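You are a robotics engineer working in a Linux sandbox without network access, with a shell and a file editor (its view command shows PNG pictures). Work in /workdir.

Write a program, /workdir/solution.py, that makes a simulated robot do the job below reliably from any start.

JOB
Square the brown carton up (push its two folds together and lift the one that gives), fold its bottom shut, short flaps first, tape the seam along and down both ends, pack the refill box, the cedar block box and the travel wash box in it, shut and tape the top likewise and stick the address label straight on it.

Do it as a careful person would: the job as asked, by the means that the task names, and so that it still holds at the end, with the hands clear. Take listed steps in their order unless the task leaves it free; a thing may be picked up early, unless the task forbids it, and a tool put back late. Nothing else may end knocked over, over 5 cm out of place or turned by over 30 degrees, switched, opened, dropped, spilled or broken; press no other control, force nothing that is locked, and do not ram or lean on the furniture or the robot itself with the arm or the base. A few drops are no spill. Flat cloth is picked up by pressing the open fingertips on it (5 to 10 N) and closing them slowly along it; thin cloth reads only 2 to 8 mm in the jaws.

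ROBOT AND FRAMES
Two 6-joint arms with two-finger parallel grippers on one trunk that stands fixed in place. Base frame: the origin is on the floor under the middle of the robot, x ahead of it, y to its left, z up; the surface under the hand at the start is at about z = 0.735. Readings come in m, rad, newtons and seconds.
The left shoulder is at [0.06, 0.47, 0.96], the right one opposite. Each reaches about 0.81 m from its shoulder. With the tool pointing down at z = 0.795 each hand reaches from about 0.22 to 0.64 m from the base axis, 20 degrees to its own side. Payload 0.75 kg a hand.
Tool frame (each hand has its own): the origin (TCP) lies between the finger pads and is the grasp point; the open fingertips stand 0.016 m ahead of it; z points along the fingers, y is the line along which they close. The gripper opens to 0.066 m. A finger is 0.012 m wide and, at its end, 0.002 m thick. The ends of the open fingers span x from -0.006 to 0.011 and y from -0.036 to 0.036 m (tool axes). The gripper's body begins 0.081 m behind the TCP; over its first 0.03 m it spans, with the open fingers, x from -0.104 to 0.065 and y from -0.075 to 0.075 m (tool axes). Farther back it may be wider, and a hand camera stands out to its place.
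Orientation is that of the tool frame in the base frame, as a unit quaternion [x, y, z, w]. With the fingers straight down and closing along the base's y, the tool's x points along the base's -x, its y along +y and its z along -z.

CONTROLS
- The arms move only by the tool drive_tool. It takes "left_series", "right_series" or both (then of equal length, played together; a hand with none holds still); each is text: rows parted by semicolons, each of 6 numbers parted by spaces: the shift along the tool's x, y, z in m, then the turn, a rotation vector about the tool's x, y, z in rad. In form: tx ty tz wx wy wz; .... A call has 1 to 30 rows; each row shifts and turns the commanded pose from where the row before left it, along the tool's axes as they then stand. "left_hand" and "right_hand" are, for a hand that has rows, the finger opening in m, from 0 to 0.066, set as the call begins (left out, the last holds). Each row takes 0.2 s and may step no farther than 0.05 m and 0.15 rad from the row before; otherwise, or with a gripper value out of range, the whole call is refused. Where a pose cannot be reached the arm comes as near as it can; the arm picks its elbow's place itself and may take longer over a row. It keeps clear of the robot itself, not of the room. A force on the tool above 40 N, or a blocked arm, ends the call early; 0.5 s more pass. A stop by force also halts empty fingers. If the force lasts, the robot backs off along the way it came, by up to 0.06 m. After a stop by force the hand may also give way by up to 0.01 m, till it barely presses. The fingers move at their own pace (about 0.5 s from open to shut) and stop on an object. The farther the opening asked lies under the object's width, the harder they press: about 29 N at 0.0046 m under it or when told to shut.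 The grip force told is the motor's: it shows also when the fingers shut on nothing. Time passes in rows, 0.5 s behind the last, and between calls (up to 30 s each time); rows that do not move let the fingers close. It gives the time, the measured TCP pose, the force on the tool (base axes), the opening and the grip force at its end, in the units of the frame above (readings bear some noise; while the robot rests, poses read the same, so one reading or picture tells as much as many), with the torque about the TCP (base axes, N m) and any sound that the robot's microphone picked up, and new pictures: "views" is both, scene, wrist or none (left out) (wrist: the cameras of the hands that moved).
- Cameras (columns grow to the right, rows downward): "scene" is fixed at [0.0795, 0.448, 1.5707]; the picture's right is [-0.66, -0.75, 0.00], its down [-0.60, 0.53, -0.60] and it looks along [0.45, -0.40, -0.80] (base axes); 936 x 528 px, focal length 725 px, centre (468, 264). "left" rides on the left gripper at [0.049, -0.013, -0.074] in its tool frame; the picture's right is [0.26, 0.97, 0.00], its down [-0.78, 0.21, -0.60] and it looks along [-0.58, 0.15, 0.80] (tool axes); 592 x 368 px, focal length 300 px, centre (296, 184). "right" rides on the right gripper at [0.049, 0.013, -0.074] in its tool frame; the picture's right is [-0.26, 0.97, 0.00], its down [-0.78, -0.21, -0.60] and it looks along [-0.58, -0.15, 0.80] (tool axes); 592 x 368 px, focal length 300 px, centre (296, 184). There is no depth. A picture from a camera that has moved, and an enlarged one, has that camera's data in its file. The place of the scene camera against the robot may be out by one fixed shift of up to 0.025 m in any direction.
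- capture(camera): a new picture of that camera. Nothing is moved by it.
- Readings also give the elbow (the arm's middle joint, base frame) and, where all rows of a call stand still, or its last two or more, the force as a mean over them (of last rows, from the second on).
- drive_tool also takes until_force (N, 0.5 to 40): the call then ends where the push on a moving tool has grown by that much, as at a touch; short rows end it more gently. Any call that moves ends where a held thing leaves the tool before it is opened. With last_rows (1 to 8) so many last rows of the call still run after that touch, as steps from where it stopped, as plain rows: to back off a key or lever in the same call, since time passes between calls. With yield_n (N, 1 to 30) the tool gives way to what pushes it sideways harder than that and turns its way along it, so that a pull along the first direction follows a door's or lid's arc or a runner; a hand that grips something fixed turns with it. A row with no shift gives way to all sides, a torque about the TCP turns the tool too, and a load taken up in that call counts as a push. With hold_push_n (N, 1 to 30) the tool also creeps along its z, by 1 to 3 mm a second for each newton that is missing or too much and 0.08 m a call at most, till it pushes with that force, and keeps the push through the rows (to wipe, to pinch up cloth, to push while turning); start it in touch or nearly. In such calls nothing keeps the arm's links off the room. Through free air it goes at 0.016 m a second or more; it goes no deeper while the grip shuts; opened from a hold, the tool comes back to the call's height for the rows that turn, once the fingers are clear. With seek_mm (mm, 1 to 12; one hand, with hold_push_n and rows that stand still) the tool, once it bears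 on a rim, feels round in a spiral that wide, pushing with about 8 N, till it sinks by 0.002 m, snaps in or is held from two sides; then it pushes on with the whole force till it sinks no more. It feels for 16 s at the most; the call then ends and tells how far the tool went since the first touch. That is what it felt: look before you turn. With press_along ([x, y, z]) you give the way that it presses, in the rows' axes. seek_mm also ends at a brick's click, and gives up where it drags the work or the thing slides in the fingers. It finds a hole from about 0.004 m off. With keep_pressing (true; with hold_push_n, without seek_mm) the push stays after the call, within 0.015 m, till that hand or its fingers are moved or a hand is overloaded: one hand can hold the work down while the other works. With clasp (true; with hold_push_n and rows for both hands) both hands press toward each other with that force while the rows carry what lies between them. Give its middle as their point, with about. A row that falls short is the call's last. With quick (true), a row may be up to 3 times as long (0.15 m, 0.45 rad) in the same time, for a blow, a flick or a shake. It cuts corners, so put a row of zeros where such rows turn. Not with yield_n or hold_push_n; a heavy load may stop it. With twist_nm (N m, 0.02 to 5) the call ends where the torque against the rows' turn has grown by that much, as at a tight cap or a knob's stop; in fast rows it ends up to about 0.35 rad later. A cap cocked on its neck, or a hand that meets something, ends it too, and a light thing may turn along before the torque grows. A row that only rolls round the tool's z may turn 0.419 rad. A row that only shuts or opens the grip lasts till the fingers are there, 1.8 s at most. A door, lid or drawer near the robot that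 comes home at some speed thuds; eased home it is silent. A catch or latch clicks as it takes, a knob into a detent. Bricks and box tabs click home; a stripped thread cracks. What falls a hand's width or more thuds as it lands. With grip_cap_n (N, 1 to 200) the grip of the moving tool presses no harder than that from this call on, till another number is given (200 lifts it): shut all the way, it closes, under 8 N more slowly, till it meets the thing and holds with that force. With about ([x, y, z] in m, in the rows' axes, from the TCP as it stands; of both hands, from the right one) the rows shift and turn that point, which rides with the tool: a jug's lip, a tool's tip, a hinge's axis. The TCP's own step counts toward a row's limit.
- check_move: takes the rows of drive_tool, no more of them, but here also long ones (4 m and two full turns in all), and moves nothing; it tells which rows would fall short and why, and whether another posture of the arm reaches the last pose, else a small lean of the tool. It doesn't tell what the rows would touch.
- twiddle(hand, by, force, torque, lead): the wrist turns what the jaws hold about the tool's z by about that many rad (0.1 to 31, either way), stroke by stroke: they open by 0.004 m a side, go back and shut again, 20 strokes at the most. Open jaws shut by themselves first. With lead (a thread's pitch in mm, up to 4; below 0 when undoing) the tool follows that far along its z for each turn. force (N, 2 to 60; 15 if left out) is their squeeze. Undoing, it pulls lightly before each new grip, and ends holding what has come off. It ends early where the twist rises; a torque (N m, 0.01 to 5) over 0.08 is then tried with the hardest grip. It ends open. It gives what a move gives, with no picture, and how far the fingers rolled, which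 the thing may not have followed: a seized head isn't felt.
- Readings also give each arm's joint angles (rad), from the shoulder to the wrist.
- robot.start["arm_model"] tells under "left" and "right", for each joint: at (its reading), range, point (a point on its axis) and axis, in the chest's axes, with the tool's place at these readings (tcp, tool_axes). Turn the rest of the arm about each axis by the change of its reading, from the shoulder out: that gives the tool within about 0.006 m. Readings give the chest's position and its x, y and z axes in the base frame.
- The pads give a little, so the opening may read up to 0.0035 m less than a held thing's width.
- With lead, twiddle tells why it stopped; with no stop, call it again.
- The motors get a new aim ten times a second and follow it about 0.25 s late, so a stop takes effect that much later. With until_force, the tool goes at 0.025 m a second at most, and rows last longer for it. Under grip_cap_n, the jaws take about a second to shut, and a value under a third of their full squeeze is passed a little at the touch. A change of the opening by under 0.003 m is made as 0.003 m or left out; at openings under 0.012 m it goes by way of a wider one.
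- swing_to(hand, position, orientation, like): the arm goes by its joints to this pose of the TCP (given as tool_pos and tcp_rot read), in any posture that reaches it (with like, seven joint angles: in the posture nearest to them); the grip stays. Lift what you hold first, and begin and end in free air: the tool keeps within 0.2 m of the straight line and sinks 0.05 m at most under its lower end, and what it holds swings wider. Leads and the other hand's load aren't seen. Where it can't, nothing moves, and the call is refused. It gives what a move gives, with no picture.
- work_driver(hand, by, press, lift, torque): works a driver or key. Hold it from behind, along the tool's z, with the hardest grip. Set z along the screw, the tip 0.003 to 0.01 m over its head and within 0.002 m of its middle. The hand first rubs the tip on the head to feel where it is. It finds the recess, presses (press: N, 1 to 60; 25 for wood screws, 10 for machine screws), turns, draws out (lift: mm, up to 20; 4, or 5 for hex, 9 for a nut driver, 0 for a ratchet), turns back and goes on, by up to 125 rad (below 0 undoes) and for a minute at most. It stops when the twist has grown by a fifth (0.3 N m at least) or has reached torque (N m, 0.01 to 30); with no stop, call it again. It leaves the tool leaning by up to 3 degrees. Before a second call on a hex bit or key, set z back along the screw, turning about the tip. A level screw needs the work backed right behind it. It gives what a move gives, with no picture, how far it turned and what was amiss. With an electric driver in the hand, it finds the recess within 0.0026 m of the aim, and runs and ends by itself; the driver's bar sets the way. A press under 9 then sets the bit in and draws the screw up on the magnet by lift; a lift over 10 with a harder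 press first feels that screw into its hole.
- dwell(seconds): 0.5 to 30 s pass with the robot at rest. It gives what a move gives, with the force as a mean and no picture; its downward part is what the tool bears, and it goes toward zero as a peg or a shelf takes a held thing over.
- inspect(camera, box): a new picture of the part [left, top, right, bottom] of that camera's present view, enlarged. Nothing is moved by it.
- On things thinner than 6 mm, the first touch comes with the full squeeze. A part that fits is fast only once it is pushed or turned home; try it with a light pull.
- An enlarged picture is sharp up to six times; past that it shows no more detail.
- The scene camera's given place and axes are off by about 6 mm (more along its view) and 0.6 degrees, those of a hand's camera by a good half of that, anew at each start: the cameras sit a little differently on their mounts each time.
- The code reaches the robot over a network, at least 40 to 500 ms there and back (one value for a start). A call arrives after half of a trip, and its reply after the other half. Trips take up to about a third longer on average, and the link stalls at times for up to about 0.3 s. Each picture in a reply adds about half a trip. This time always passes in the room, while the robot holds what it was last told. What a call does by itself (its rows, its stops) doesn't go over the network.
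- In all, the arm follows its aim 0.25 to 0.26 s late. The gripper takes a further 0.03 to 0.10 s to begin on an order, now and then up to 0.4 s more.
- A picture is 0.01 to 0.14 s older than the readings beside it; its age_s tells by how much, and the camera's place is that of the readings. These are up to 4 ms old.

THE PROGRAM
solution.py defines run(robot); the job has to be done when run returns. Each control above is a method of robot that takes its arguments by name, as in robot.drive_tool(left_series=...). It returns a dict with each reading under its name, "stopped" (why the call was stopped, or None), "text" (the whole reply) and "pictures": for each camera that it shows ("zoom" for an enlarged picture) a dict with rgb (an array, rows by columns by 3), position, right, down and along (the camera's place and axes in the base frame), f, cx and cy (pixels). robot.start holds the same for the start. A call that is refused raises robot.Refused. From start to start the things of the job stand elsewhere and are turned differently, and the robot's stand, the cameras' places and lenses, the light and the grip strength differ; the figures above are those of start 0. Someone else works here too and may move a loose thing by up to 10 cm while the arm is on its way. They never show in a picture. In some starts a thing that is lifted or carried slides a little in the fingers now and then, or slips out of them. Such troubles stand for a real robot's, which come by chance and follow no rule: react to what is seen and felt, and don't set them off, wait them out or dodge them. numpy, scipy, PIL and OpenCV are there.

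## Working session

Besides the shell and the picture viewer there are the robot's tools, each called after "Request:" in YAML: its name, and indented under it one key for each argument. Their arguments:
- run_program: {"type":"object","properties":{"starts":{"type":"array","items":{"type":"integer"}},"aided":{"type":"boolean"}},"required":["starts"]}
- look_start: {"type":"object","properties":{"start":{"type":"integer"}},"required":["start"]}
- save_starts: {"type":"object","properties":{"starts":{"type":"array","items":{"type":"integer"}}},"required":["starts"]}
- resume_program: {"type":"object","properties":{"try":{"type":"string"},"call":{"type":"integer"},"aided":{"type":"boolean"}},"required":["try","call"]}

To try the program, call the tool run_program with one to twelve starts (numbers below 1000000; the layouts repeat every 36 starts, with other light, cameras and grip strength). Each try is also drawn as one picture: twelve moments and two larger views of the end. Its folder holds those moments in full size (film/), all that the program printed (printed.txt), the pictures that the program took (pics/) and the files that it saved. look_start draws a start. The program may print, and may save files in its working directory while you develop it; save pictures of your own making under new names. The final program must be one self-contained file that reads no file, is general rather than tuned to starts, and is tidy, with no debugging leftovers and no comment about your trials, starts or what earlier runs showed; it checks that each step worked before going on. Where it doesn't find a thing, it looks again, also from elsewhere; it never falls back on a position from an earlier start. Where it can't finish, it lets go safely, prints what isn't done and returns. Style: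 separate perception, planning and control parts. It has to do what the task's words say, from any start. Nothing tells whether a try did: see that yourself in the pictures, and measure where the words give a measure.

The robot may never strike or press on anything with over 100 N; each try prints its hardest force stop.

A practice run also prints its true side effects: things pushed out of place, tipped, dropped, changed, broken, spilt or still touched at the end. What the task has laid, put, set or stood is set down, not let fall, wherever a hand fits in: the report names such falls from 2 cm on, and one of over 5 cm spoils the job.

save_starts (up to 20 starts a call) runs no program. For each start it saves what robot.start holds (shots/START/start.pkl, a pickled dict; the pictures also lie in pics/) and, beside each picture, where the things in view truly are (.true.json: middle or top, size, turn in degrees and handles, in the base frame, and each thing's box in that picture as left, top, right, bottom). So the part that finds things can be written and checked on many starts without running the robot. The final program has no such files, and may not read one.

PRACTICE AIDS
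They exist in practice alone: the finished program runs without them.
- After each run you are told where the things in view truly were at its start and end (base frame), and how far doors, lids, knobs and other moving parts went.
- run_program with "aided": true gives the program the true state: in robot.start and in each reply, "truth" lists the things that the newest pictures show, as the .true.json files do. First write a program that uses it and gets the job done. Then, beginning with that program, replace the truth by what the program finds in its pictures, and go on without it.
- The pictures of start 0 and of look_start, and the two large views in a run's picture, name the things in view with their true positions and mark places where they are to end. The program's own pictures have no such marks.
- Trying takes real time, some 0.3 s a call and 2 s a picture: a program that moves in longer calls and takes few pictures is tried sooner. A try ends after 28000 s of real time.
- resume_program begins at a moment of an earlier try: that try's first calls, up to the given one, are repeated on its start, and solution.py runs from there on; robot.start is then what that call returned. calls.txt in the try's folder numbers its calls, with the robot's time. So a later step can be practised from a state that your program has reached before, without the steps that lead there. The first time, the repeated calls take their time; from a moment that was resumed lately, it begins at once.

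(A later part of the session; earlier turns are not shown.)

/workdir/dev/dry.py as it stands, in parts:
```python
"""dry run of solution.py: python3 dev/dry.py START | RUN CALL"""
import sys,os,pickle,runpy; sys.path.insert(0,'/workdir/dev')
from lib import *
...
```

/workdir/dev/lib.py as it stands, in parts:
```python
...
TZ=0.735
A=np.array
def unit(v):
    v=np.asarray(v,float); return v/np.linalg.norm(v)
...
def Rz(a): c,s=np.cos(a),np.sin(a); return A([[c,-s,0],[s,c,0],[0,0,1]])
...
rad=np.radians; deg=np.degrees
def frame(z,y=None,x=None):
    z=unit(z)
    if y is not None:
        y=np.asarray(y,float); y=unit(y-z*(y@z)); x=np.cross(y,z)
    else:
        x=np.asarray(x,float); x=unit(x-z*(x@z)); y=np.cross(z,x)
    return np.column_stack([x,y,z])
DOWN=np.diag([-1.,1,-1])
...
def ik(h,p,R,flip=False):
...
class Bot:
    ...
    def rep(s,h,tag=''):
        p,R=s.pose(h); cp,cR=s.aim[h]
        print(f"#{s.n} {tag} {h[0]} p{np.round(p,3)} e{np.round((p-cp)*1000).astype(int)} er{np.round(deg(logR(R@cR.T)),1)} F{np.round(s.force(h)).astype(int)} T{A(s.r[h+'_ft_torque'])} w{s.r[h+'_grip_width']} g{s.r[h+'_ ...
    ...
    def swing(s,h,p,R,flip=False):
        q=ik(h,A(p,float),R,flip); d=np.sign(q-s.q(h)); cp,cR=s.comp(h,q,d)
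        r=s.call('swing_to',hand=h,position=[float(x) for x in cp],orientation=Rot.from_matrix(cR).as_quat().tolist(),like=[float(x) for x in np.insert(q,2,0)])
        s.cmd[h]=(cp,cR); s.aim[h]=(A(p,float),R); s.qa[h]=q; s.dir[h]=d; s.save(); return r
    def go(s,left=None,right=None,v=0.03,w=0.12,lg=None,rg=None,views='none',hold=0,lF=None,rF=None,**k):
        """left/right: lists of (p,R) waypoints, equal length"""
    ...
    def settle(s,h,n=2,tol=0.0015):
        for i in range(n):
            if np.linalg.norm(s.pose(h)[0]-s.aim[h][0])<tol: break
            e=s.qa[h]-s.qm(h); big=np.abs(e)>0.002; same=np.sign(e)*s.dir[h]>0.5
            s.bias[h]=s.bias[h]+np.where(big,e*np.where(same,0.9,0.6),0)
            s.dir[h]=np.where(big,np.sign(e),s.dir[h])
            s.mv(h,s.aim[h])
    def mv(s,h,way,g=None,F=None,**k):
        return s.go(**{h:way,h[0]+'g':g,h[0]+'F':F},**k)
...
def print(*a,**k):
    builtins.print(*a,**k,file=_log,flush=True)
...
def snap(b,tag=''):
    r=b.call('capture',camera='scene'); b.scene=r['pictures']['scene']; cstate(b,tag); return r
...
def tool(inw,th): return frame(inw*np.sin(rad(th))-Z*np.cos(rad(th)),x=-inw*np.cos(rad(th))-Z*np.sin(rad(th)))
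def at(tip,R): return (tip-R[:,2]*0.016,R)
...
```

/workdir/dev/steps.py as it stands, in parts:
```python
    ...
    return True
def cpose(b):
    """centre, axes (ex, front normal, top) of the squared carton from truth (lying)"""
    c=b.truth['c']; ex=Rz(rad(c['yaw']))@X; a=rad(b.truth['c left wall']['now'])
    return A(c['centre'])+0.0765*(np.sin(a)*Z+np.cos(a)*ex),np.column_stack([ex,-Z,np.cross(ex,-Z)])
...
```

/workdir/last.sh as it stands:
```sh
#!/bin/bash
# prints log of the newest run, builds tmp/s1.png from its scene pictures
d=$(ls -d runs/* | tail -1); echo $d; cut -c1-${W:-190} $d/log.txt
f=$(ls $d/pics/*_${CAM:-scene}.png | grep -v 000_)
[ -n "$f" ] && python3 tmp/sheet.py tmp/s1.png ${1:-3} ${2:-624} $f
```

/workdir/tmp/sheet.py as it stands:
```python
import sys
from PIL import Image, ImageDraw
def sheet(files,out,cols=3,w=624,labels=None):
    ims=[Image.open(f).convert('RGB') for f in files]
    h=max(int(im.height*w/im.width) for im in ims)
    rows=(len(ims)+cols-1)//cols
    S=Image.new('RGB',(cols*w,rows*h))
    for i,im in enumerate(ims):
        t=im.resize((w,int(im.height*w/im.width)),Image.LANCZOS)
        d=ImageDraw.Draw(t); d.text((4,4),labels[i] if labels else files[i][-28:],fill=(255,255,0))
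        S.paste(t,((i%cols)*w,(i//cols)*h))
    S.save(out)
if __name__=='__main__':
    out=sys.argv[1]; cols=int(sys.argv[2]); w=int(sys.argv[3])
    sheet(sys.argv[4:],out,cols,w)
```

```bash
cd /workdir && for d in runs/*; do echo -n "$d:$(ls $d/pics 2>/dev/null| grep -c zoom.png) "; done; echo; cat runs/027_start26/log.txt | cut -c1-200
```

```text
runs/002_start1:0 runs/004_start5:0 runs/005_start2:3 runs/005_start4:3 runs/006_start12:0 runs/007_start26:0 runs/008_start26:0 runs/008_start3:0 runs/009_start26:0 runs/010_start26:0 runs/011_start26:0 runs/012_start26:0 runs/013_start26:0 runs/014_start26:0 runs/015_start26:0 runs/016_start26:0 runs/017_start26:1 runs/018_start26:0 runs/019_start26:0 runs/020_start26:0 runs/021_start26:10 runs/022_start26:8 runs/023_start26:0 runs/024_start26:0 runs/025_start26:0 runs/026_start26:0 runs/027_start26:0 
#45  l p[0.417 0.1   0.819] e[-1 -4  0] er[-0.  -0.3 -0.6] F[-2  6  2] T[ 0.06  0.   -0.02] w0.066 g0 
#45  r p[ 0.422 -0.149  0.82 ] e[-1  5  1] er[0.  0.  0.4] F[-5 -7  2] T[-0.04  0.01  0.13] w0.066 g0 
  #46  C[0.429, -0.018, 0.742] y-90.0 t3 bw=100.7 lw=79.3 rw=79.3
#47  l p[0.364 0.082 0.905] e[ 2 -5  3] er[-0.3 -0.6 -0.4] F[ 3  0 -2] T[ 0.13 -0.1   0.03] w0.066 g0 
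#47  r p[ 0.435 -0.148  0.898] e[-9 11  1] er[-0.5 -0.1  1.9] F[-5 -4  1] T[-0.06 -0.08 -0.01] w0.066 g0 
  #48  C[0.444, 0.014, 0.761] y-81.0 t13 bw=119.2 lw=60.8 rw=60.8
#49  l p[0.321 0.06  0.931] e[11 -1  4] er[-0.5 -0.8  0.6] F[0 2 2] T[0.19 0.03 0.06] w0.0659 g0 
#49  r p[ 0.455 -0.136  0.927] e[-11  10   1] er[-0.5 -0.5  2.3] F[-6 -5  2] T[ 0.05 -0.04  0.05] w0.066 g0 
  #50  C[0.426, 0.012, 0.777] y-60.0 t21 bw=119.3 lw=60.7 rw=60.7
#51  l p[0.287 0.029 0.921] e[22  2 16] er[-2.5 -1.8  2.6] F[-2  8 13] T[ 0.3  -0.11 -0.05] w0.0637 g0 
#51  r p[ 0.476 -0.119  0.91 ] e[-5  4  4] er[-0.3 -0.1  1.2] F[ 8 -3  1] T[0.28 0.19 0.08] w0.066 g0 
  #52  C[0.406, 0.052, 0.781] y-40.0 t21 bbf=4.2 bw=124.7 fbf=5.2 lbf=-0.6 lw=55.3 rw=55.3
  #54  C[0.406, 0.051, 0.774] y-40.0 t17 bw=124.0 fbf=5.7 lbf=-0.8 lw=56.0 rw=56.0
  #58  C[0.402, 0.045, 0.737] y-42.0 t0 bw=114.0 fbf=0.9 ftf=0.5 lbf=0.6 lw=66.0
c [0.402, 0.045, 0.737] None None
c inside None None None
cedar block box [0.652, 0.31, 0.75] None None
c back bottom flap [0.378, -0.073, 0.877] [0.403, -0.044, 0.878] [0.74, -0.67, 0.0]
c back wall [0.447, 0.005, 0.878] [0.529, -0.069, 0.876] [-0.67, -0.74, 0.0]
c front bottom flap [0.333, -0.032, 0.737] [0.358, -0.004, 0.737] [-0.74, 0.67, 0.0]
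c left bottom flap [0.275, 0.025, 0.808] [0.3, 0.053, 0.808] [0.3, -0.27, 0.91]
c back top flap [0.516, 0.082, 0.877] [0.491, 0.053, 0.878] [-0.74, 0.67, 0.0]
c left wall [0.341, 0.099, 0.808] [0.365, 0.078, 0.876] [-0.67, -0.74, 0.0]
c left top flap [0.408, 0.174, 0.808] [0.383, 0.145, 0.808] [-0.3, 0.27, -0.91]
c front top flap [0.471, 0.122, 0.737] [0.446, 0.094, 0.737] [0.74, -0.67, 0.0]
```

View /workdir/runs/027_start26/film.png

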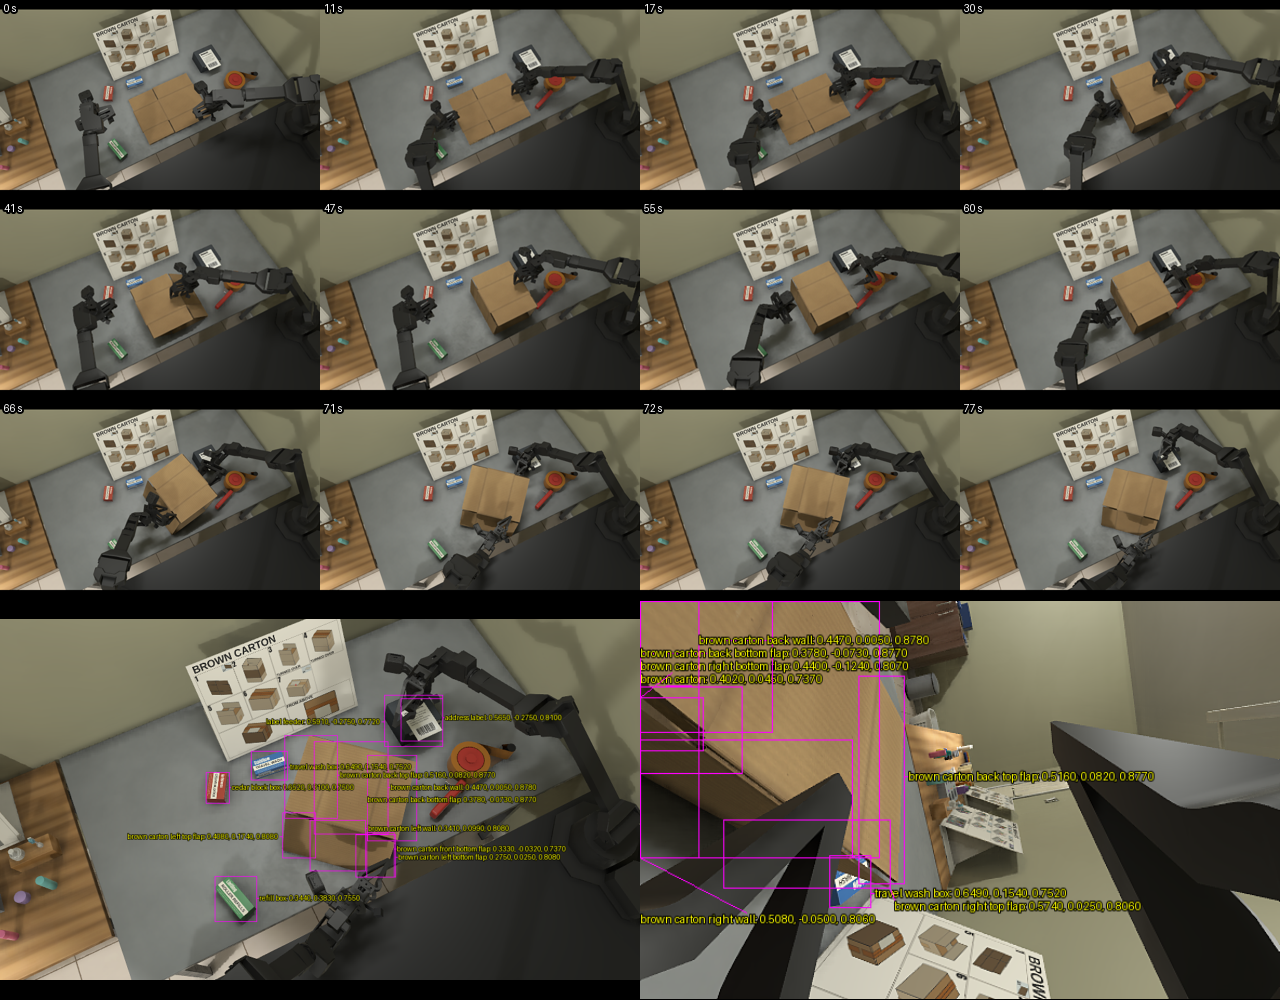

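```bash
cd /workdir
python3 - <<'EOF'
import re
s=open('/workdir/dev/steps.py').read()
s=s[:s.index('def cpose')]
s+='''
def pinch_pose(Hh,ex,pitch,eta=28,depth=0.022,back=0):
    a0=np.cross(Z,ex); a=a0*np.cos(rad(pitch))-Z*np.sin(rad(pitch)); e=rad(eta)
    z=np.cos(e)*a+np.sin(e)*ex; R=frame(z,x=-np.cos(e)*ex+np.sin(e)*a)
    return (Hh-a*(0.075-depth)-z*back,R)
'''
open('/workdir/dev/steps.py','w').write(s)
EOF
cat > solution.py <<'EOF'
import sys; sys.path.insert(0,'/workdir/dev')
from lib import *
from steps import *
def run(robot):
    b=Bot(robot,('026_start26',36))
    c=b.truth['c']; ex=Rz(rad(c['yaw']))@X; Hh=A(b.truth['c back bottom flap']['pivot']); print(Hh)
    b.swing('right',A([0.28,-0.42,1.08]),DOWN)
    H0=Hh-0.012*Z
    p,R=pinch_pose(H0,ex,15,back=0.06)
    print(ik('left',p,R),ik('left',p,R,True))
    b.swing('left',p+0.03*Z,R,FL); b.mv('left',(p,R),g=0.066); b.settle('left')
    b.mv('left',pinch_pose(H0,ex,15),v=0.02); snap(b)
    b.mv('left',pinch_pose(Hh,ex,15),g=0,hold=5); b.rep('left'); snap(b)
    e1=Rz(rad(55))@-Y; spot=A([0.37,-0.05,TZ]); Hf=spot+0.0765*np.cross(Z,e1)+0.206*Z
    b.mv('left',pinch_pose(Hh+0.11*Z,ex,42),v=0.015); snap(b)
    e2=unit(ex+e1); Hm=A([*(Hh+Hf)[:2]/2,Hh[2]+0.125])
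    b.mv('left',pinch_pose(Hm,e2,60),v=0.015,w=0.08); snap(b)
    Hm=A([*Hf[:2],Hh[2]+0.125])
    b.mv('left',pinch_pose(Hm,e1,80),v=0.015,w=0.08); snap(b)
    b.mv('left',pinch_pose(Hm-0.01*Z,e1,97),v=0.015,w=0.08); snap(b)
    b.mv('left',pinch_pose(Hf+0.02*Z,e1,97),v=0.01); snap(b)
    b.mv('left',pinch_pose(Hf,e1,90),v=0.005); b.rep('left'); snap(b)
    b.mv('left',b.aim['left'],g=0.03,hold=3)
    b.mv('left',pinch_pose(Hf,e1,90,back=0.07)); snap(b)
FL=False
EOF
python3 dev/dry.py 026_start26 36
```

```text
dry ok
```

Request:
resume_program:
  try: "026_start26"
  call: 36
  aided: true

```text
start 26: the program ran to its end; ended at 76 s after 22 calls; force stops 0; side effects: none; picture: runs/028_start26/film.png
truly, at the start (base frame, m): brown carton middle [0.435, 0.12, 0.737], turned -90.0 degrees; refill box middle [0.344, 0.383, 0.755], turned -164.0 degrees; brown carton inside top [0.375, 0.12, 0.813], turned -90.0 degrees; cedar block box middle [0.652, 0.31, 0.75], turned 152.0 degrees; travel wash box middle [0.649, 0.154, 0.752], turned -96.0 degrees; address label middle [0.565, -0.275, 0.81], turned -90.0 degrees; brown carton back bottom flap middle [0.331, -0.03, 0.746], turned to 0.0 degrees (shut 90.0, open 0.0); brown carton back wall middle [0.435, -0.03, 0.746], turned to 178.0 degrees (shut 90.0, open 0.0); brown carton front bottom flap middle [0.331, 0.12, 0.737], turned to 0.0 degrees (shut 90.0, open 0.0); brown carton left bottom flap middle [0.335, 0.155, 0.743], turned to 0.0 degrees (shut 90.0, open 0.0); brown carton back top flap middle [0.539, -0.03, 0.746], turned to 0.0 degrees (shut 90.0, open 0.0); brown carton left wall middle [0.435, 0.155, 0.743], turned to 2.0 degrees (shut 90.0, open 0.0); red tape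 gun middle [0.383, -0.316, 0.764], turned -70.0 degrees; brown carton left top flap middle [0.535, 0.155, 0.743], turned to 0.0 degrees (shut 90.0, open 0.0); brown carton front top flap middle [0.539, 0.12, 0.737], turned to 0.0 degrees (shut 90.0, open 0.0); label feeder middle [0.591, -0.275, 0.772], turned -90.0 degrees
truly, at the end (base frame, m): brown carton middle [0.315, -0.098, 0.876], turned -34.0 degrees; refill box middle [0.344, 0.383, 0.755], turned -164.0 degrees; brown carton inside top [0.358, -0.034, 0.936], turned -34.0 degrees; cedar block box middle [0.652, 0.31, 0.75], turned 152.0 degrees; travel wash box middle [0.649, 0.154, 0.752], turned -96.0 degrees; address label middle [0.565, -0.275, 0.81], turned -90.0 degrees; brown carton left bottom flap middle [0.272, 0.023, 0.976], turned to 0.0 degrees (shut 90.0, open 0.0); brown carton front bottom flap middle [0.315, -0.097, 0.98], turned to 0.2 degrees (shut 90.0, open 0.0); brown carton right bottom flap middle [0.458, -0.102, 0.976], turned to -0.0 degrees (shut 90.0, open 0.0); brown carton back wall middle [0.415, 0.019, 0.876], turned to 97.1 degrees (shut 90.0, open 0.0); brown carton left wall middle [0.272, 0.023, 0.876], turned to 82.9 degrees (shut 90.0, open 0.0); brown carton right wall middle [0.458, -0.102, 0.876], turned to 82.9 degrees (shut 90.0, open 0.0); brown carton back top flap middle [0.415, 0.019, 0.773], turned to 0.0 degrees (shut 90.0, open 0.0); brown carton left top flap middle [0.272, 0.023, 0.777], turned to 0.0 degrees (shut 90.0, open 0.0); brown carton right top flap middle [0.458, -0.102, 0.777], turned to -0.0 degrees (shut 90.0, open 0.0); brown carton front top flap middle [0.315, -0.097, 0.773], turned to 1.3 degrees (shut 90.0, open 0.0)
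truly, parts that move: brown carton back bottom flap turns from 90 (shut) to 0 (open) degrees: 0 at the start, -9 to 0.1 on the way, 0.1 at the end; brown carton back wall turns from 90 (shut) to 0 (open) degrees: 178 at the start, 94.9 to 178 on the way, 97.1 at the end; brown carton front bottom flap turns from 90 (shut) to 0 (open) degrees: 0 at the start, 0 to 0.2 on the way, 0.2 at the end; brown carton left bottom flap turns from 90 (shut) to 0 (open) degrees: 0 at the start, 0 to 0 on the way, 0 at the end; brown carton back top flap turns from 90 (shut) to 0 (open) degrees: 0 at the start, 0 to 0 on the way, 0 at the end; brown carton left wall turns from 90 (shut) to 0 (open) degrees: 2 at the start, 2 to 85.1 on the way, 82.9 at the end; brown carton left top flap turns from 90 (shut) to 0 (open) degrees: 0 at the start, 0 to 0 on the way, 0 at the end; brown carton front top flap turns from 90 (shut) to 0 (open) degrees: 0 at the start, 0 to 1.4 on the way, 1.3 at the end
```

```bash
cd /workdir && ./last.sh 4 470
```

```text
runs/028_start26
[ 0.364 -0.032  0.89 ]
[ 1.495   0.5299  1.9558 -1.8891  1.0504  1.0587] [ 1.495   0.5299  1.9558  1.2525 -1.0504 -2.0829]
  #41  C[0.43, -0.018, 0.737] y-89.0 t0 bw=94.9 lw=85.1 rw=85.1
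#42  l p[ 0.315 -0.033  0.9  ] e[ 2  0 -3] er[ 0.3 -0.2  0. ] F[ 1 -2 -1] T[ 0.08 -0.27 -0.06] w0.0031 g25 
  #43  C[0.428, -0.017, 0.738] y-89.0 t1 bbf=-9.0 bw=95.4 lw=84.6 rw=84.6
  #45  C[0.31, -0.015, 0.839] y-88.0 t41 bbf=-0.7 bw=95.6 ftf=1.4 lw=84.4 rw=84.4
  #47  C[0.294, -0.04, 0.879] y-61.0 t59 bbf=-0.7 bw=95.6 ftf=1.4 lw=84.4 rw=84.4
  #49  C[0.324, -0.088, 0.918] y-34.0 t78 bbf=-1.4 bw=95.6 ftf=1.4 lw=84.4 rw=84.4
  #51  C[0.313, -0.104, 0.944] y-34.0 t93 bbf=-2.3 bw=95.6 lw=84.4 rw=84.4
  #53  C[0.312, -0.104, 0.902] y-34.0 t93 bbf=-2.4 bw=95.6 lw=84.4 rw=84.4
#54  l p[0.414 0.015 0.996] e[0 2 2] er[-0.1  0.2  0.4] F[-1  5 -1] T[-0.01 -0.01  0.  ] w0.0025 g25 
  #55  C[0.314, -0.099, 0.877] y-34.0 t89 bw=97.1 ftf=1.3 lw=82.9 rw=82.9
  #58  C[0.315, -0.098, 0.876] y-34.0 t90 bw=97.1 ftf=1.3 lw=82.9 rw=82.9
```

View /workdir/tmp/s1.png

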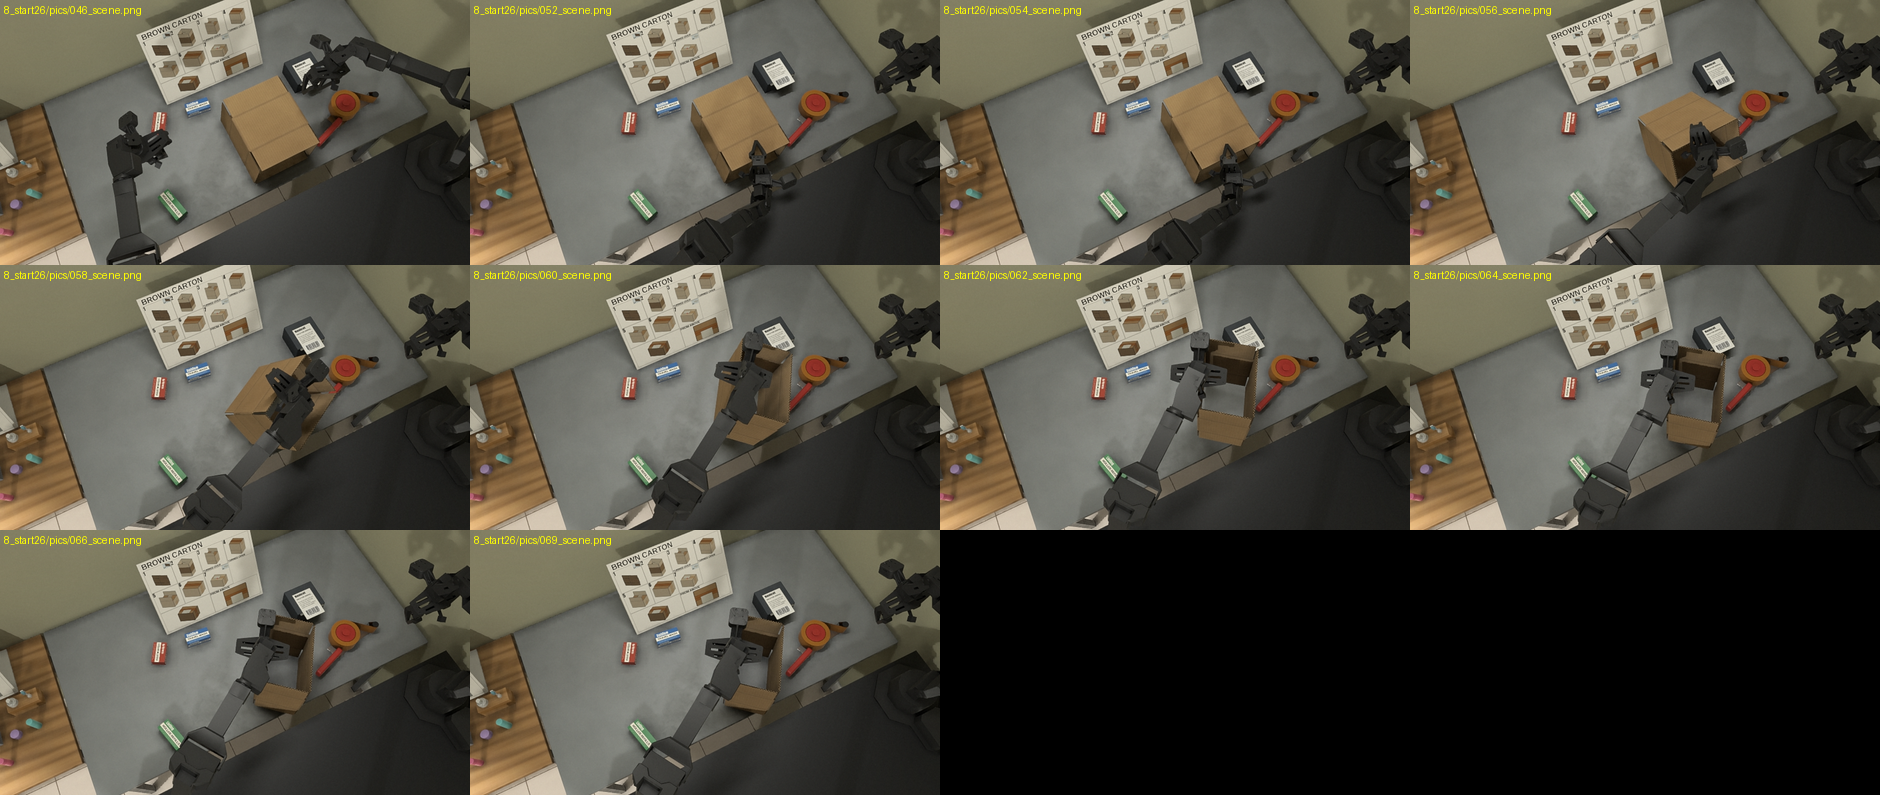

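```bash
cd /workdir
cat >> dev/steps.py <<'EOF'
def standing(b):
    """centre on the table, long axis (towards right wall), cross axis (towards the far side)"""
    c=b.truth['c']; ex=Rz(rad(c['yaw']))@X; C=(A(c['centre'])+A(b.truth['c back wall']['centre']))/2; C[2]=TZ
    return C,ex,np.cross(Z,ex)
def arc(hinge,inw,r,a,off=0.003):
    a=rad(a); return hinge+r*(Z*np.cos(a)+inw*np.sin(a))+off*(Z*np.sin(a)-inw*np.cos(a))
EOF
cat > solution.py <<'EOF'
import sys; sys.path.insert(0,'/workdir/dev')
from lib import *
from steps import *
def run(robot):
    b=Bot(robot,('028_start26',58))
    C,ex,ey=standing(b); zh=0.2025
    inw={'left':ex,'right':-ex}
    def P(h,r,a,off=0.004,th=30): return at(arc(C-inw[h]*0.1115+zh*Z,inw[h],r,a,off),tool(inw[h],th))
    for h in H:
        print(h,[ik(h,*P(h,0.06,0,0.03),f) for f in (0,1)])
    b.swing('left',*P('left',0.10,0,0.04)); b.swing('right',*P('right',0.10,0,0.04))
    b.go(P('left',0.058,0,0.025),P('right',0.058,0,0.025),lg=0,rg=0)
    for h in H: b.settle(h)
    for al in ((0,10,20),(30,40),(50,60),(70,80,90),(100,110),(120,130),(140,)):
        r=lambda a: np.interp(a,[0,80,130],[0.058,0.058,0.045])
        b.go([P('left',r(a),a,0.006) for a in al],[P('right',r(a),a,0.006) for a in al],v=0.008)
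        b.rep('left',al[-1]); b.rep('right'); snap(b)
    b.go([P('left',0.05,a,0.01) for a in (120,100,80,60)],[P('right',0.05,a,0.01) for a in (120,100,80,60)],v=0.01)
    b.go(P('left',0.12,0,0.04),P('right',0.12,0,0.04)); snap(b)
EOF
python3 dev/dry.py 028_start26 58
```

```text
Traceback (most recent call last):
  File "/workdir/dev/dry.py", line 44, in <module>
    runpy.run_path('/workdir/solution.py')['run'](Dry(sys.argv[1:])); sys.stdout.write('dry ok\n')
    ~~~~~~~~~~~~~~~~~~~~~~~~~~~~~~~~~~~~~~~~~~~~~^^^^^^^^^^^^^^^^^^^
  File "/workdir/solution.py", line 11, in run
    b.swing('left',*P('left',0.10,0,0.04)); b.swing('right',*P('right',0.10,0,0.04))
                                            ~~~~~~~^^^^^^^^^^^^^^^^^^^^^^^^^^^^^^^^^
  File "/workdir/dev/lib.py", line 113, in swing
    q=ik(h,A(p,float),R,flip); d=np.sign(q-s.q(h)); cp,cR=s.comp(h,q,d)
                                         ~^~~~~~~
TypeError: unsupported operand type(s) for -: 'NoneType' and 'float'
```

```bash
cd /workdir && cat > solution.py <<'EOF'
import sys; sys.path.insert(0,'/workdir/dev')
from lib import *
from steps import *
def run(robot):
    b=Bot(robot,('028_start26',51))
    e1=Rz(rad(30))@-Y; spot=A([0.37,-0.01,TZ]); Hf=spot+0.0765*np.cross(Z,e1)+0.206*Z
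    b.mv('left',pinch_pose(Hf+0.02*Z,e1,92),v=0.015,w=0.08)
    b.mv('left',pinch_pose(Hf,e1,90),v=0.005)
    b.mv('left',b.aim['left'],g=0.03,hold=3)
    b.mv('left',pinch_pose(Hf,e1,90,back=0.06)); snap(b)
    C,ex,ey=standing(b); zh=0.2025
    inw={'left':ex,'right':-ex}
    def P(h,r,a,off=0.004,th=38): return at(arc(C-inw[h]*0.1115+zh*Z,inw[h],r,a,off),tool(inw[h],th))
    b.mv('left',[P('left',0.125,0,0.0),P('left',0.10,0,0.04)]); b.swing('right',*P('right',0.10,0,0.04))
    b.go(P('left',0.058,0,0.025),P('right',0.058,0,0.025),lg=0,rg=0)
    for h in H: b.settle(h)
    for al in ((0,10,20),(30,40),(50,60),(70,80,90),(100,110),(120,130),(140,)):
        r=lambda a: np.interp(a,[0,80,130],[0.058,0.058,0.045])
        b.go([P('left',r(a),a,0.006) for a in al],[P('right',r(a),a,0.006) for a in al],v=0.008)
        b.rep('left',al[-1]); b.rep('right'); snap(b)
    b.go([P('left',0.05,a,0.01) for a in (120,100,80,60)],[P('right',0.05,a,0.01) for a in (120,100,80,60)],v=0.01)
    b.go(P('left',0.10,0,0.04),P('right',0.10,0,0.04)); snap(b)
EOF
sed -i "s/C,ex,ey=standing(b); zh/C,ex,ey=standing(b) if hasattr(robot,'twiddle') else (spot,e1,0); zh/" solution.py; python3 dev/dry.py 028_start26 51
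```

```text
dry ok
```

Request:
resume_program:
  try: "028_start26"
  call: 51
  aided: true

```text
start 26: the program ran to its end; ended at 102 s after 29 calls; force stops 0; side effects: none; picture: runs/029_start26/film.png
truly, at the start (base frame, m): brown carton middle [0.435, 0.12, 0.737], turned -90.0 degrees; refill box middle [0.344, 0.383, 0.755], turned -164.0 degrees; brown carton inside top [0.375, 0.12, 0.813], turned -90.0 degrees; cedar block box middle [0.652, 0.31, 0.75], turned 152.0 degrees; travel wash box middle [0.649, 0.154, 0.752], turned -96.0 degrees; address label middle [0.565, -0.275, 0.81], turned -90.0 degrees; brown carton back bottom flap middle [0.331, -0.03, 0.746], turned to 0.0 degrees (shut 90.0, open 0.0); brown carton back wall middle [0.435, -0.03, 0.746], turned to 178.0 degrees (shut 90.0, open 0.0); brown carton front bottom flap middle [0.331, 0.12, 0.737], turned to 0.0 degrees (shut 90.0, open 0.0); brown carton left bottom flap middle [0.335, 0.155, 0.743], turned to 0.0 degrees (shut 90.0, open 0.0); brown carton back top flap middle [0.539, -0.03, 0.746], turned to 0.0 degrees (shut 90.0, open 0.0); brown carton left wall middle [0.435, 0.155, 0.743], turned to 2.0 degrees (shut 90.0, open 0.0); red tape gun middle [0.383, -0.316, 0.764], turned -70.0 degrees; brown carton left top flap middle [0.535, 0.155, 0.743], turned to 0.0 degrees (shut 90.0, open 0.0); brown carton front top flap middle [0.539, 0.12, 0.737], turned to 0.0 degrees (shut 90.0, open 0.0); label feeder middle [0.591, -0.275, 0.772], turned -90.0 degrees
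truly, at the end (base frame, m): brown carton middle [0.396, -0.047, 0.876], turned 19.0 degrees; refill box middle [0.344, 0.383, 0.755], turned -164.0 degrees; brown carton inside top [0.371, 0.026, 0.936], turned 19.0 degrees; cedar block box middle [0.652, 0.31, 0.75], turned 152.0 degrees; travel wash box middle [0.649, 0.154, 0.752], turned -96.0 degrees; address label middle [0.565, -0.275, 0.81], turned -90.0 degrees; brown carton front bottom flap middle [0.396, -0.047, 0.98], turned to -1.3 degrees (shut 90.0, open 0.0); brown carton left bottom flap middle [0.308, -0.007, 0.976], turned to 1.3 degrees (shut 90.0, open 0.0); brown carton back bottom flap middle [0.431, 0.103, 0.98], turned to -1.2 degrees (shut 90.0, open 0.0); brown carton right bottom flap middle [0.519, 0.063, 0.976], turned to 1.4 degrees (shut 90.0, open 0.0); brown carton left wall middle [0.307, -0.007, 0.876], turned to 57.1 degrees (shut 90.0, open 0.0); brown carton back wall middle [0.431, 0.102, 0.876], turned to 122.9 degrees (shut 90.0, open 0.0); brown carton right wall middle [0.52, 0.063, 0.876], turned to 57.1 degrees (shut 90.0, open 0.0); brown carton front top flap middle [0.396, -0.047, 0.773], turned to -0.7 degrees (shut 90.0, open 0.0); brown carton left top flap middle [0.307, -0.007, 0.777], turned to 0.0 degrees (shut 90.0, open 0.0); brown carton back top flap middle [0.431, 0.102, 0.773], turned to 0.1 degrees (shut 90.0, open 0.0)
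truly, parts that move: brown carton back bottom flap turns from 90 (shut) to 0 (open) degrees: 0 at the start, -9 to 0.1 on the way, -1.2 at the end; brown carton back wall turns from 90 (shut) to 0 (open) degrees: 178 at the start, 94.9 to 178 on the way, 122.9 at the end; brown carton front bottom flap turns from 90 (shut) to 0 (open) degrees: 0 at the start, -2.2 to 0.2 on the way, -1.3 at the end; brown carton left bottom flap turns from 90 (shut) to 0 (open) degrees: 0 at the start, 0 to 5.5 on the way, 1.3 at the end; brown carton back top flap turns from 90 (shut) to 0 (open) degrees: 0 at the start, -1.8 to 0.1 on the way, 0.1 at the end; brown carton left wall turns from 90 (shut) to 0 (open) degrees: 2 at the start, 2 to 85.1 on the way, 57.1 at the end; brown carton left top flap turns from 90 (shut) to 0 (open) degrees: 0 at the start, 0 to 0 on the way, 0 at the end; brown carton front top flap turns from 90 (shut) to 0 (open) degrees: 0 at the start, -1.6 to 1.3 on the way, -0.7 at the end
```

```bash
cd /workdir && ./last.sh 4 470
```

```text
runs/029_start26
  #56  C[0.295, -0.029, 0.876] y-59.0 t90 bw=96.7 lw=83.3 rw=83.3
#64 20 l p[0.311 0.096 1.004] e[ 1  1 -2] er[0.6 0.4 0.1] F[-2  5 -2] T[ 0.01  0.   -0.03] w0.0 g20 
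#64  r p[ 0.423 -0.092  1.003] e[ 3 -3 -4] er[-0.3  0.3 -0.9] F[ 0 -2  0] T[-0.05 -0.11  0.05] w0.0 g19 
  #65  C[0.296, -0.03, 0.876] y-34.0 t90 bbf=-0.5 bw=119.5 fbf=-0.5 ftf=1.1 lbf=5.5 lw=60.5 rbf=5.4 rw=60.5
#66 40 l p[0.319 0.081 0.995] e[ 0  2 -3] er[0.5 0.2 0.2] F[-4  4 -1] T[0.11 0.08 0.02] w0.0 g20 
#66  r p[ 0.414 -0.076  0.996] e[ 4 -3 -2] er[-0.4  0.4 -0.8] F[ 0 -1  2] T[-0.06 -0.02  0.07] w0.0 g20 
  #67  C[0.299, -0.026, 0.876] y-20.0 t90 bbf=-1.2 bw=136.2 fbf=-1.1 ftf=1.0 lbf=4.1 lw=43.8 rbf=4.2 rw=43.8
#68 60 l p[0.325 0.065 0.986] e[-2 -1  2] er[-0.1 -0.5 -0.3] F[-3  6  4] T[ 0.06  0.04 -0.03] w0.0 g20 
#68  r p[ 0.41  -0.065  0.984] e[ 7 -5  0] er[-0.   0.4 -1.3] F[ 2 -1  4] T[-0.02  0.08  0.01] w0.0 g19 
  #69  C[0.298, -0.028, 0.876] y-13.0 t90 bbf=-1.2 btf=-0.6 bw=144.3 fbf=-1.3 lbf=3.6 lw=35.7 rbf=2.4 rw=35.7
#70 90 l p[0.326 0.057 0.958] e[-5 -3  2] er[-0.   0.1 -0.5] F[-2  1  5] T[0.04 0.03 0.  ] w0.0 g20 
#70  r p[ 0.408 -0.058  0.962] e[ 9 -5  6] er[ 0.3 -0.1 -1.6] F[4 0 5] T[-0.09  0.01 -0.02] w0.0 g20 
  #71  C[0.295, -0.024, 0.876] y-11.0 t90 bbf=-1.5 btf=-0.7 bw=150.8 fbf=-1.4 ftf=-0.7 lbf=1.6 lw=29.2 rbf=2.1 rw=29.2
#72 110 l p[0.327 0.055 0.957] e[ -1 -10  19] er[-2.3 -1.6 -0.7] F[-2  1 16] T[-0.01 -0.03 -0.03] w0.0 g20 
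#72  r p[ 0.408 -0.058  0.955] e[ 6  1 17] er[ 2.4 -0.2 -1.2] F[ 4  1 17] T[ 0.    0.04 -0.04] w0.0 g20 
  #73  C[0.295, -0.022, 0.876] y-11.0 t90 bbf=-1.5 btf=-1.8 bw=152.4 fbf=-1.4 ftf=-1.6 lbf=1.5 lw=27.6 rbf=1.5 rw=27.6
#74 130 l p[0.318 0.072 0.934] e[-4 -3  8] er[-0.9 -0.3 -0.2] F[ 0 -2  1] T[ 0.07  0.07 -0.03] w0.0 g20 
#74  r p[ 0.408 -0.069  0.924] e[ 1 -1 -2] er[ 0.2  0.8 -0.5] F[0 1 2] T[-0.03  0.08 -0.03] w0.0 g19 
  #75  C[0.32, -0.046, 0.876] y-4.0 t90 bbf=-1.4 bw=136.3 fbf=-1.3 ftf=-0.9 lbf=1.4 lw=43.7 rbf=1.4 rw=43.7
#76 140 l p[0.317 0.077 0.926] e[-3 -2  6] er[-0.7 -0.2 -0.1] F[ 1 -3  1] T[0.06 0.05 0.03] w0.0 g20 
#76  r p[ 0.411 -0.072  0.918] e[ 1  1 -2] er[ 0.1  0.7 -0.3] F[1 0 2] T[-0.09  0.06  0.  ] w0.0 g20 
  #77  C[0.328, -0.05, 0.876] y-3.0 t90 bbf=-1.4 bw=131.4 fbf=-1.3 ftf=-0.9 lbf=1.4 lw=48.6 rbf=1.4 rw=48.6
  #80  C[0.396, -0.047, 0.876] y19.0 t90 bbf=-1.2 bw=122.9 fbf=-1.3 ftf=-0.7 lbf=1.3 lw=57.1 rbf=1.4 rw=57.1
```

View /workdir/tmp/s1.png

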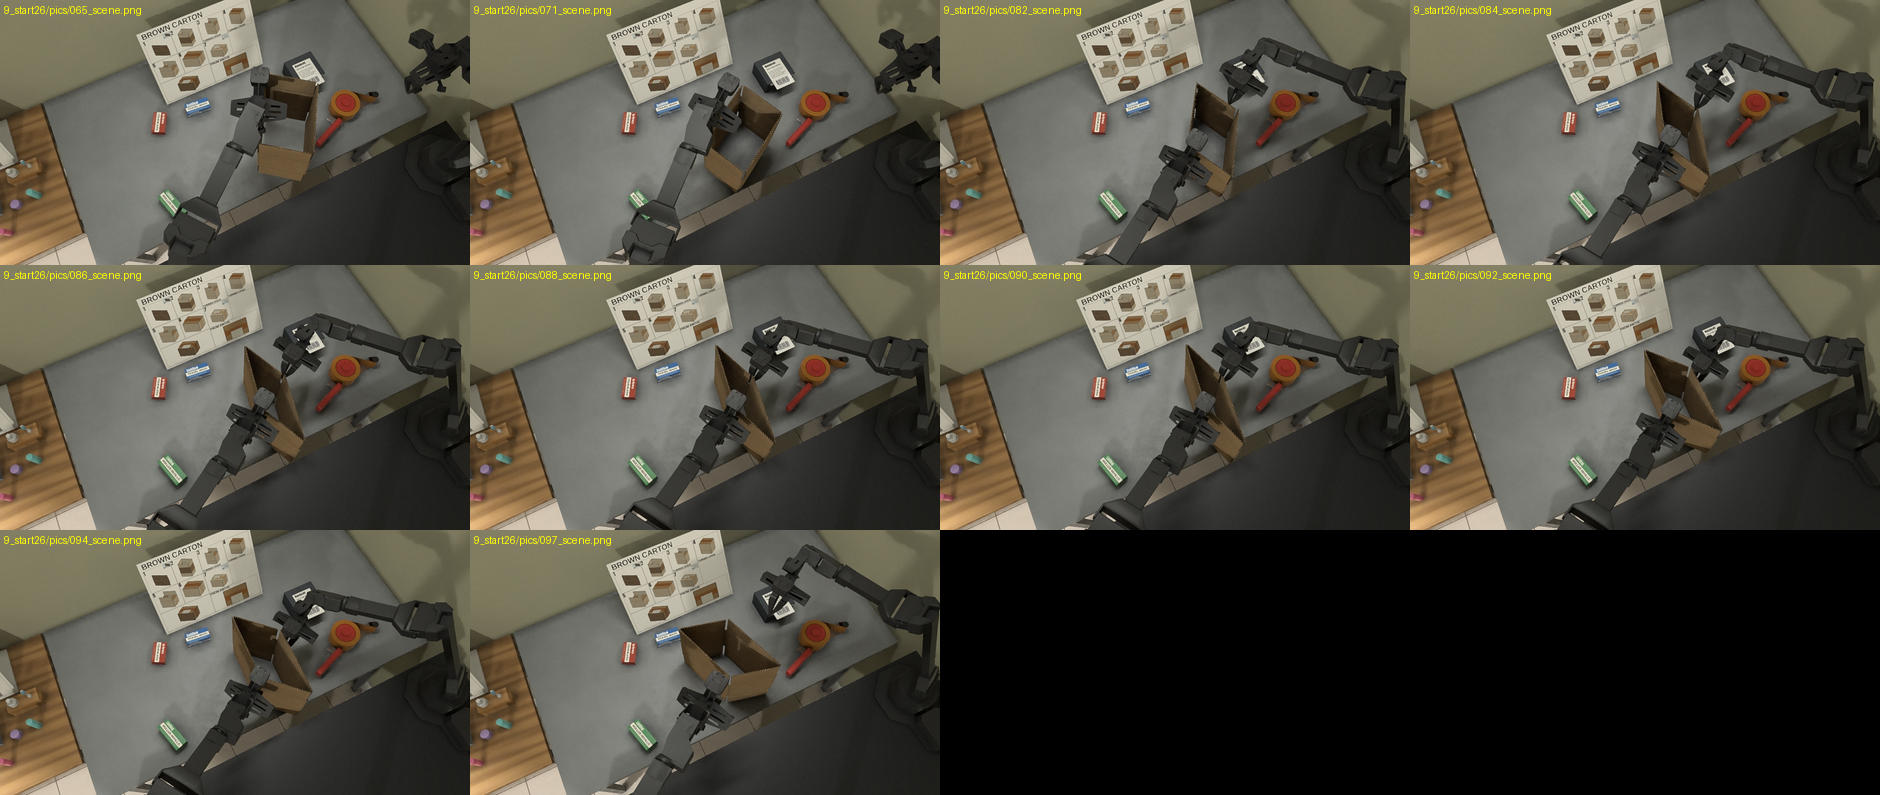

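```bash
cd /workdir
cat >> dev/steps.py <<'EOF'
def flap_pinch(hinge,inw,a,xdir,eta=0,depth=0.022,back=0):
    """pinch on a flap folded inward by a; the tool leans by eta towards xdir (its +x side)"""
    f=Z*np.cos(rad(a))+inw*np.sin(rad(a)); s=np.cross(Z,inw); s=s*np.sign(s@xdir)
    z=-f*np.cos(rad(eta))-s*np.sin(rad(eta))
    return (hinge+f*(0.075-depth)-z*back,frame(z,x=s))
EOF
cat > solution.py <<'EOF'
import sys; sys.path.insert(0,'/workdir/dev')
from lib import *
from steps import *
def run(robot):
    b=Bot(robot,('029_start26',53))
    e1=Rz(rad(30))@-Y; spot=A([0.37,-0.01,TZ]); ex=e1; ey=np.cross(Z,ex); C=spot; zh=0.2025
    Hf=spot+0.0765*ey+0.206*Z
    inw={'left':ex,'right':-ex}; hg={h:C-inw[h]*0.1115+zh*Z for h in H}
    def P(h,r,a,off=0.004,th=38): return at(arc(hg[h],inw[h],r,a,off),tool(inw[h],th))
    RP=lambda a,back=0: flap_pinch(hg['right'],-ex,a,-ey,15,back=back)
    b.swing('right',*RP(-5,0.06)); b.settle('right'); b.mv('right',RP(0),v=0.02); snap(b)
    b.mv('right',RP(0),g=0,hold=5); snap(b)
    b.mv('left',b.aim['left'],g=0.03,hold=3)
    b.mv('left',[pinch_pose(Hf,e1,90,back=0.06),P('left',0.125,0,0.0),P('left',0.10,0,0.04)]); snap(b)
    b.mv('right',[RP(a) for a in (10,20,28)],w=0.06); b.rep('right'); snap(b)
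    h='left'
    b.mv(h,P(h,0.058,0,0.025),g=0); b.settle(h)
    for al in ((0,10,20),(30,40),(50,60),(70,80,90),(100,110),(120,130),(140,)):
        r=lambda a: np.interp(a,[0,80,130],[0.058,0.058,0.045])
        b.mv(h,[P(h,r(a),a,0.006) for a in al],v=0.008)
        b.rep('left',al[-1]); snap(b)
        if b.truth['c left wall']['now']<70: return
    b.mv(h,[P(h,0.05,a,0.01) for a in (120,100,80,60)],v=0.01)
    b.mv(h,P(h,0.10,0,0.04)); snap(b)
EOF
python3 dev/dry.py 029_start26 53; sed -n 52,58p runs/029_start26/calls.txt | cut -c1-120
```

```text
dry ok
52 70.2 s drive_tool
53 71.9 s drive_tool
54 74.4 s drive_tool
55 75.5 s drive_tool
56 75.8 s capture
57 78.0 s drive_tool
58 80.2 s swing_to
```

Request:
resume_program:
  try: "029_start26"
  call: 53
  aided: true

```text
start 26: the program ran to its end; ended at 93 s after 18 calls; force stops 0; side effects: parcel right bottom is still touched; parcel left bottom is still touched; parcel back bottom is still touched; picture: runs/030_start26/film.png
truly, at the start (base frame, m): brown carton middle [0.435, 0.12, 0.737], turned -90.0 degrees; refill box middle [0.344, 0.383, 0.755], turned -164.0 degrees; brown carton inside top [0.375, 0.12, 0.813], turned -90.0 degrees; cedar block box middle [0.652, 0.31, 0.75], turned 152.0 degrees; travel wash box middle [0.649, 0.154, 0.752], turned -96.0 degrees; address label middle [0.565, -0.275, 0.81], turned -90.0 degrees; brown carton back bottom flap middle [0.331, -0.03, 0.746], turned to 0.0 degrees (shut 90.0, open 0.0); brown carton back wall middle [0.435, -0.03, 0.746], turned to 178.0 degrees (shut 90.0, open 0.0); brown carton front bottom flap middle [0.331, 0.12, 0.737], turned to 0.0 degrees (shut 90.0, open 0.0); brown carton left bottom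 flap middle [0.335, 0.155, 0.743], turned to 0.0 degrees (shut 90.0, open 0.0); brown carton back top flap middle [0.539, -0.03, 0.746], turned to 0.0 degrees (shut 90.0, open 0.0); brown carton left wall middle [0.435, 0.155, 0.743], turned to 2.0 degrees (shut 90.0, open 0.0); red tape gun middle [0.383, -0.316, 0.764], turned -70.0 degrees; brown carton left top flap middle [0.535, 0.155, 0.743], turned to 0.0 degrees (shut 90.0, open 0.0); brown carton front top flap middle [0.539, 0.12, 0.737], turned to 0.0 degrees (shut 90.0, open 0.0); label feeder middle [0.591, -0.275, 0.772], turned -90.0 degrees
truly, at the end (base frame, m): brown carton middle [0.278, -0.072, 0.876], turned -38.0 degrees; refill box middle [0.344, 0.383, 0.755], turned -164.0 degrees; brown carton inside top [0.326, -0.012, 0.936], turned -38.0 degrees; cedar block box middle [0.652, 0.31, 0.75], turned 152.0 degrees; travel wash box middle [0.649, 0.154, 0.752], turned -96.0 degrees; address label middle [0.565, -0.275, 0.81], turned -90.0 degrees; brown carton right bottom flap middle [0.425, -0.092, 0.973], turned to 26.1 degrees (shut 90.0, open 0.0); brown carton left bottom flap middle [0.263, 0.027, 0.976], turned to 12.0 degrees (shut 90.0, open 0.0); brown carton back bottom flap middle [0.418, 0.004, 0.98], turned to -9.5 degrees (shut 90.0, open 0.0); brown carton right wall middle [0.433, -0.107, 0.876], turned to 65.5 degrees (shut 90.0, open 0.0); brown carton back wall middle [0.414, -0.001, 0.876], turned to 114.4 degrees (shut 90.0, open 0.0); brown carton front bottom flap middle [0.277, -0.074, 0.98], turned to -2.8 degrees (shut 90.0, open 0.0); brown carton left wall middle [0.259, 0.034, 0.876], turned to 65.5 degrees (shut 90.0, open 0.0); brown carton right top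 flap middle [0.433, -0.107, 0.777], turned to -0.0 degrees (shut 90.0, open 0.0); brown carton back top flap middle [0.414, -0.001, 0.773], turned to -0.0 degrees (shut 90.0, open 0.0); brown carton left top flap middle [0.259, 0.034, 0.777], turned to 0.0 degrees (shut 90.0, open 0.0)
truly, parts that move: brown carton back bottom flap turns from 90 (shut) to 0 (open) degrees: 0 at the start, -9.5 to 0.2 on the way, -9.5 at the end; brown carton back wall turns from 90 (shut) to 0 (open) degrees: 178 at the start, 92.7 to 178 on the way, 114.4 at the end; brown carton front bottom flap turns from 90 (shut) to 0 (open) degrees: 0 at the start, -2.8 to 0.2 on the way, -2.8 at the end; brown carton left bottom flap turns from 90 (shut) to 0 (open) degrees: 0 at the start, 0 to 14.6 on the way, 12 at the end; brown carton back top flap turns from 90 (shut) to 0 (open) degrees: 0 at the start, 0 to 0.6 on the way, -0 at the end; brown carton left wall turns from 90 (shut) to 0 (open) degrees: 2 at the start, 2 to 87.3 on the way, 65.5 at the end; brown carton left top flap turns from 90 (shut) to 0 (open) degrees: 0 at the start, 0 to 0 on the way, 0 at the end; brown carton front top flap turns from 90 (shut) to 0 (open) degrees: 0 at the start, 0 to 1.3 on the way, 1.3 at the end
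```

```bash
cd /workdir && ./last.sh 4 470
```

```text
runs/030_start26
  #57  C[0.296, -0.03, 0.878] y-59.0 t90 bw=96.8 lw=83.2 rw=83.2
  #59  C[0.301, -0.041, 0.877] y-58.0 t90 btf=0.6 bw=92.7 ftf=1.2 lw=87.3 rbf=0.6 rw=87.3
  #62  C[0.3, -0.042, 0.876] y-57.0 t90 btf=0.6 bw=92.8 ftf=1.1 lw=87.2 rw=87.2
#63  r p[ 0.417 -0.087  0.989] e[ 3 -2  5] er[ 1.1 -0.1 -0.6] F[-3 -7  1] T[0.19 0.15 0.01] w0.0027 g25 
  #64  C[0.296, -0.04, 0.876] y-57.0 t90 bw=92.8 ftf=1.2 lw=87.2 rbf=23.5 rw=87.2
#68 20 l p[0.319 0.085 1.006] e[ 2  2 -1] er[0.4 0.2 0. ] F[-4  8  0] T[-0.01 -0.01 -0.01] w0.0 g19 
  #69  C[0.287, -0.058, 0.876] y-47.0 t90 bbf=-4.0 bw=103.9 fbf=-1.1 lbf=14.6 lw=76.1 rbf=25.3 rw=76.1
#70 40 l p[0.325 0.067 1.002] e[-1  0  3] er[ 0.  -0.3  0. ] F[-6  9  4] T[ 0.14 -0.01 -0.05] w0.0 g19 
  #71  C[0.278, -0.072, 0.876] y-39.0 t90 bbf=-9.5 bw=114.4 fbf=-2.8 ftf=1.3 lbf=12.0 lw=65.6 rbf=26.1 rw=65.6
```

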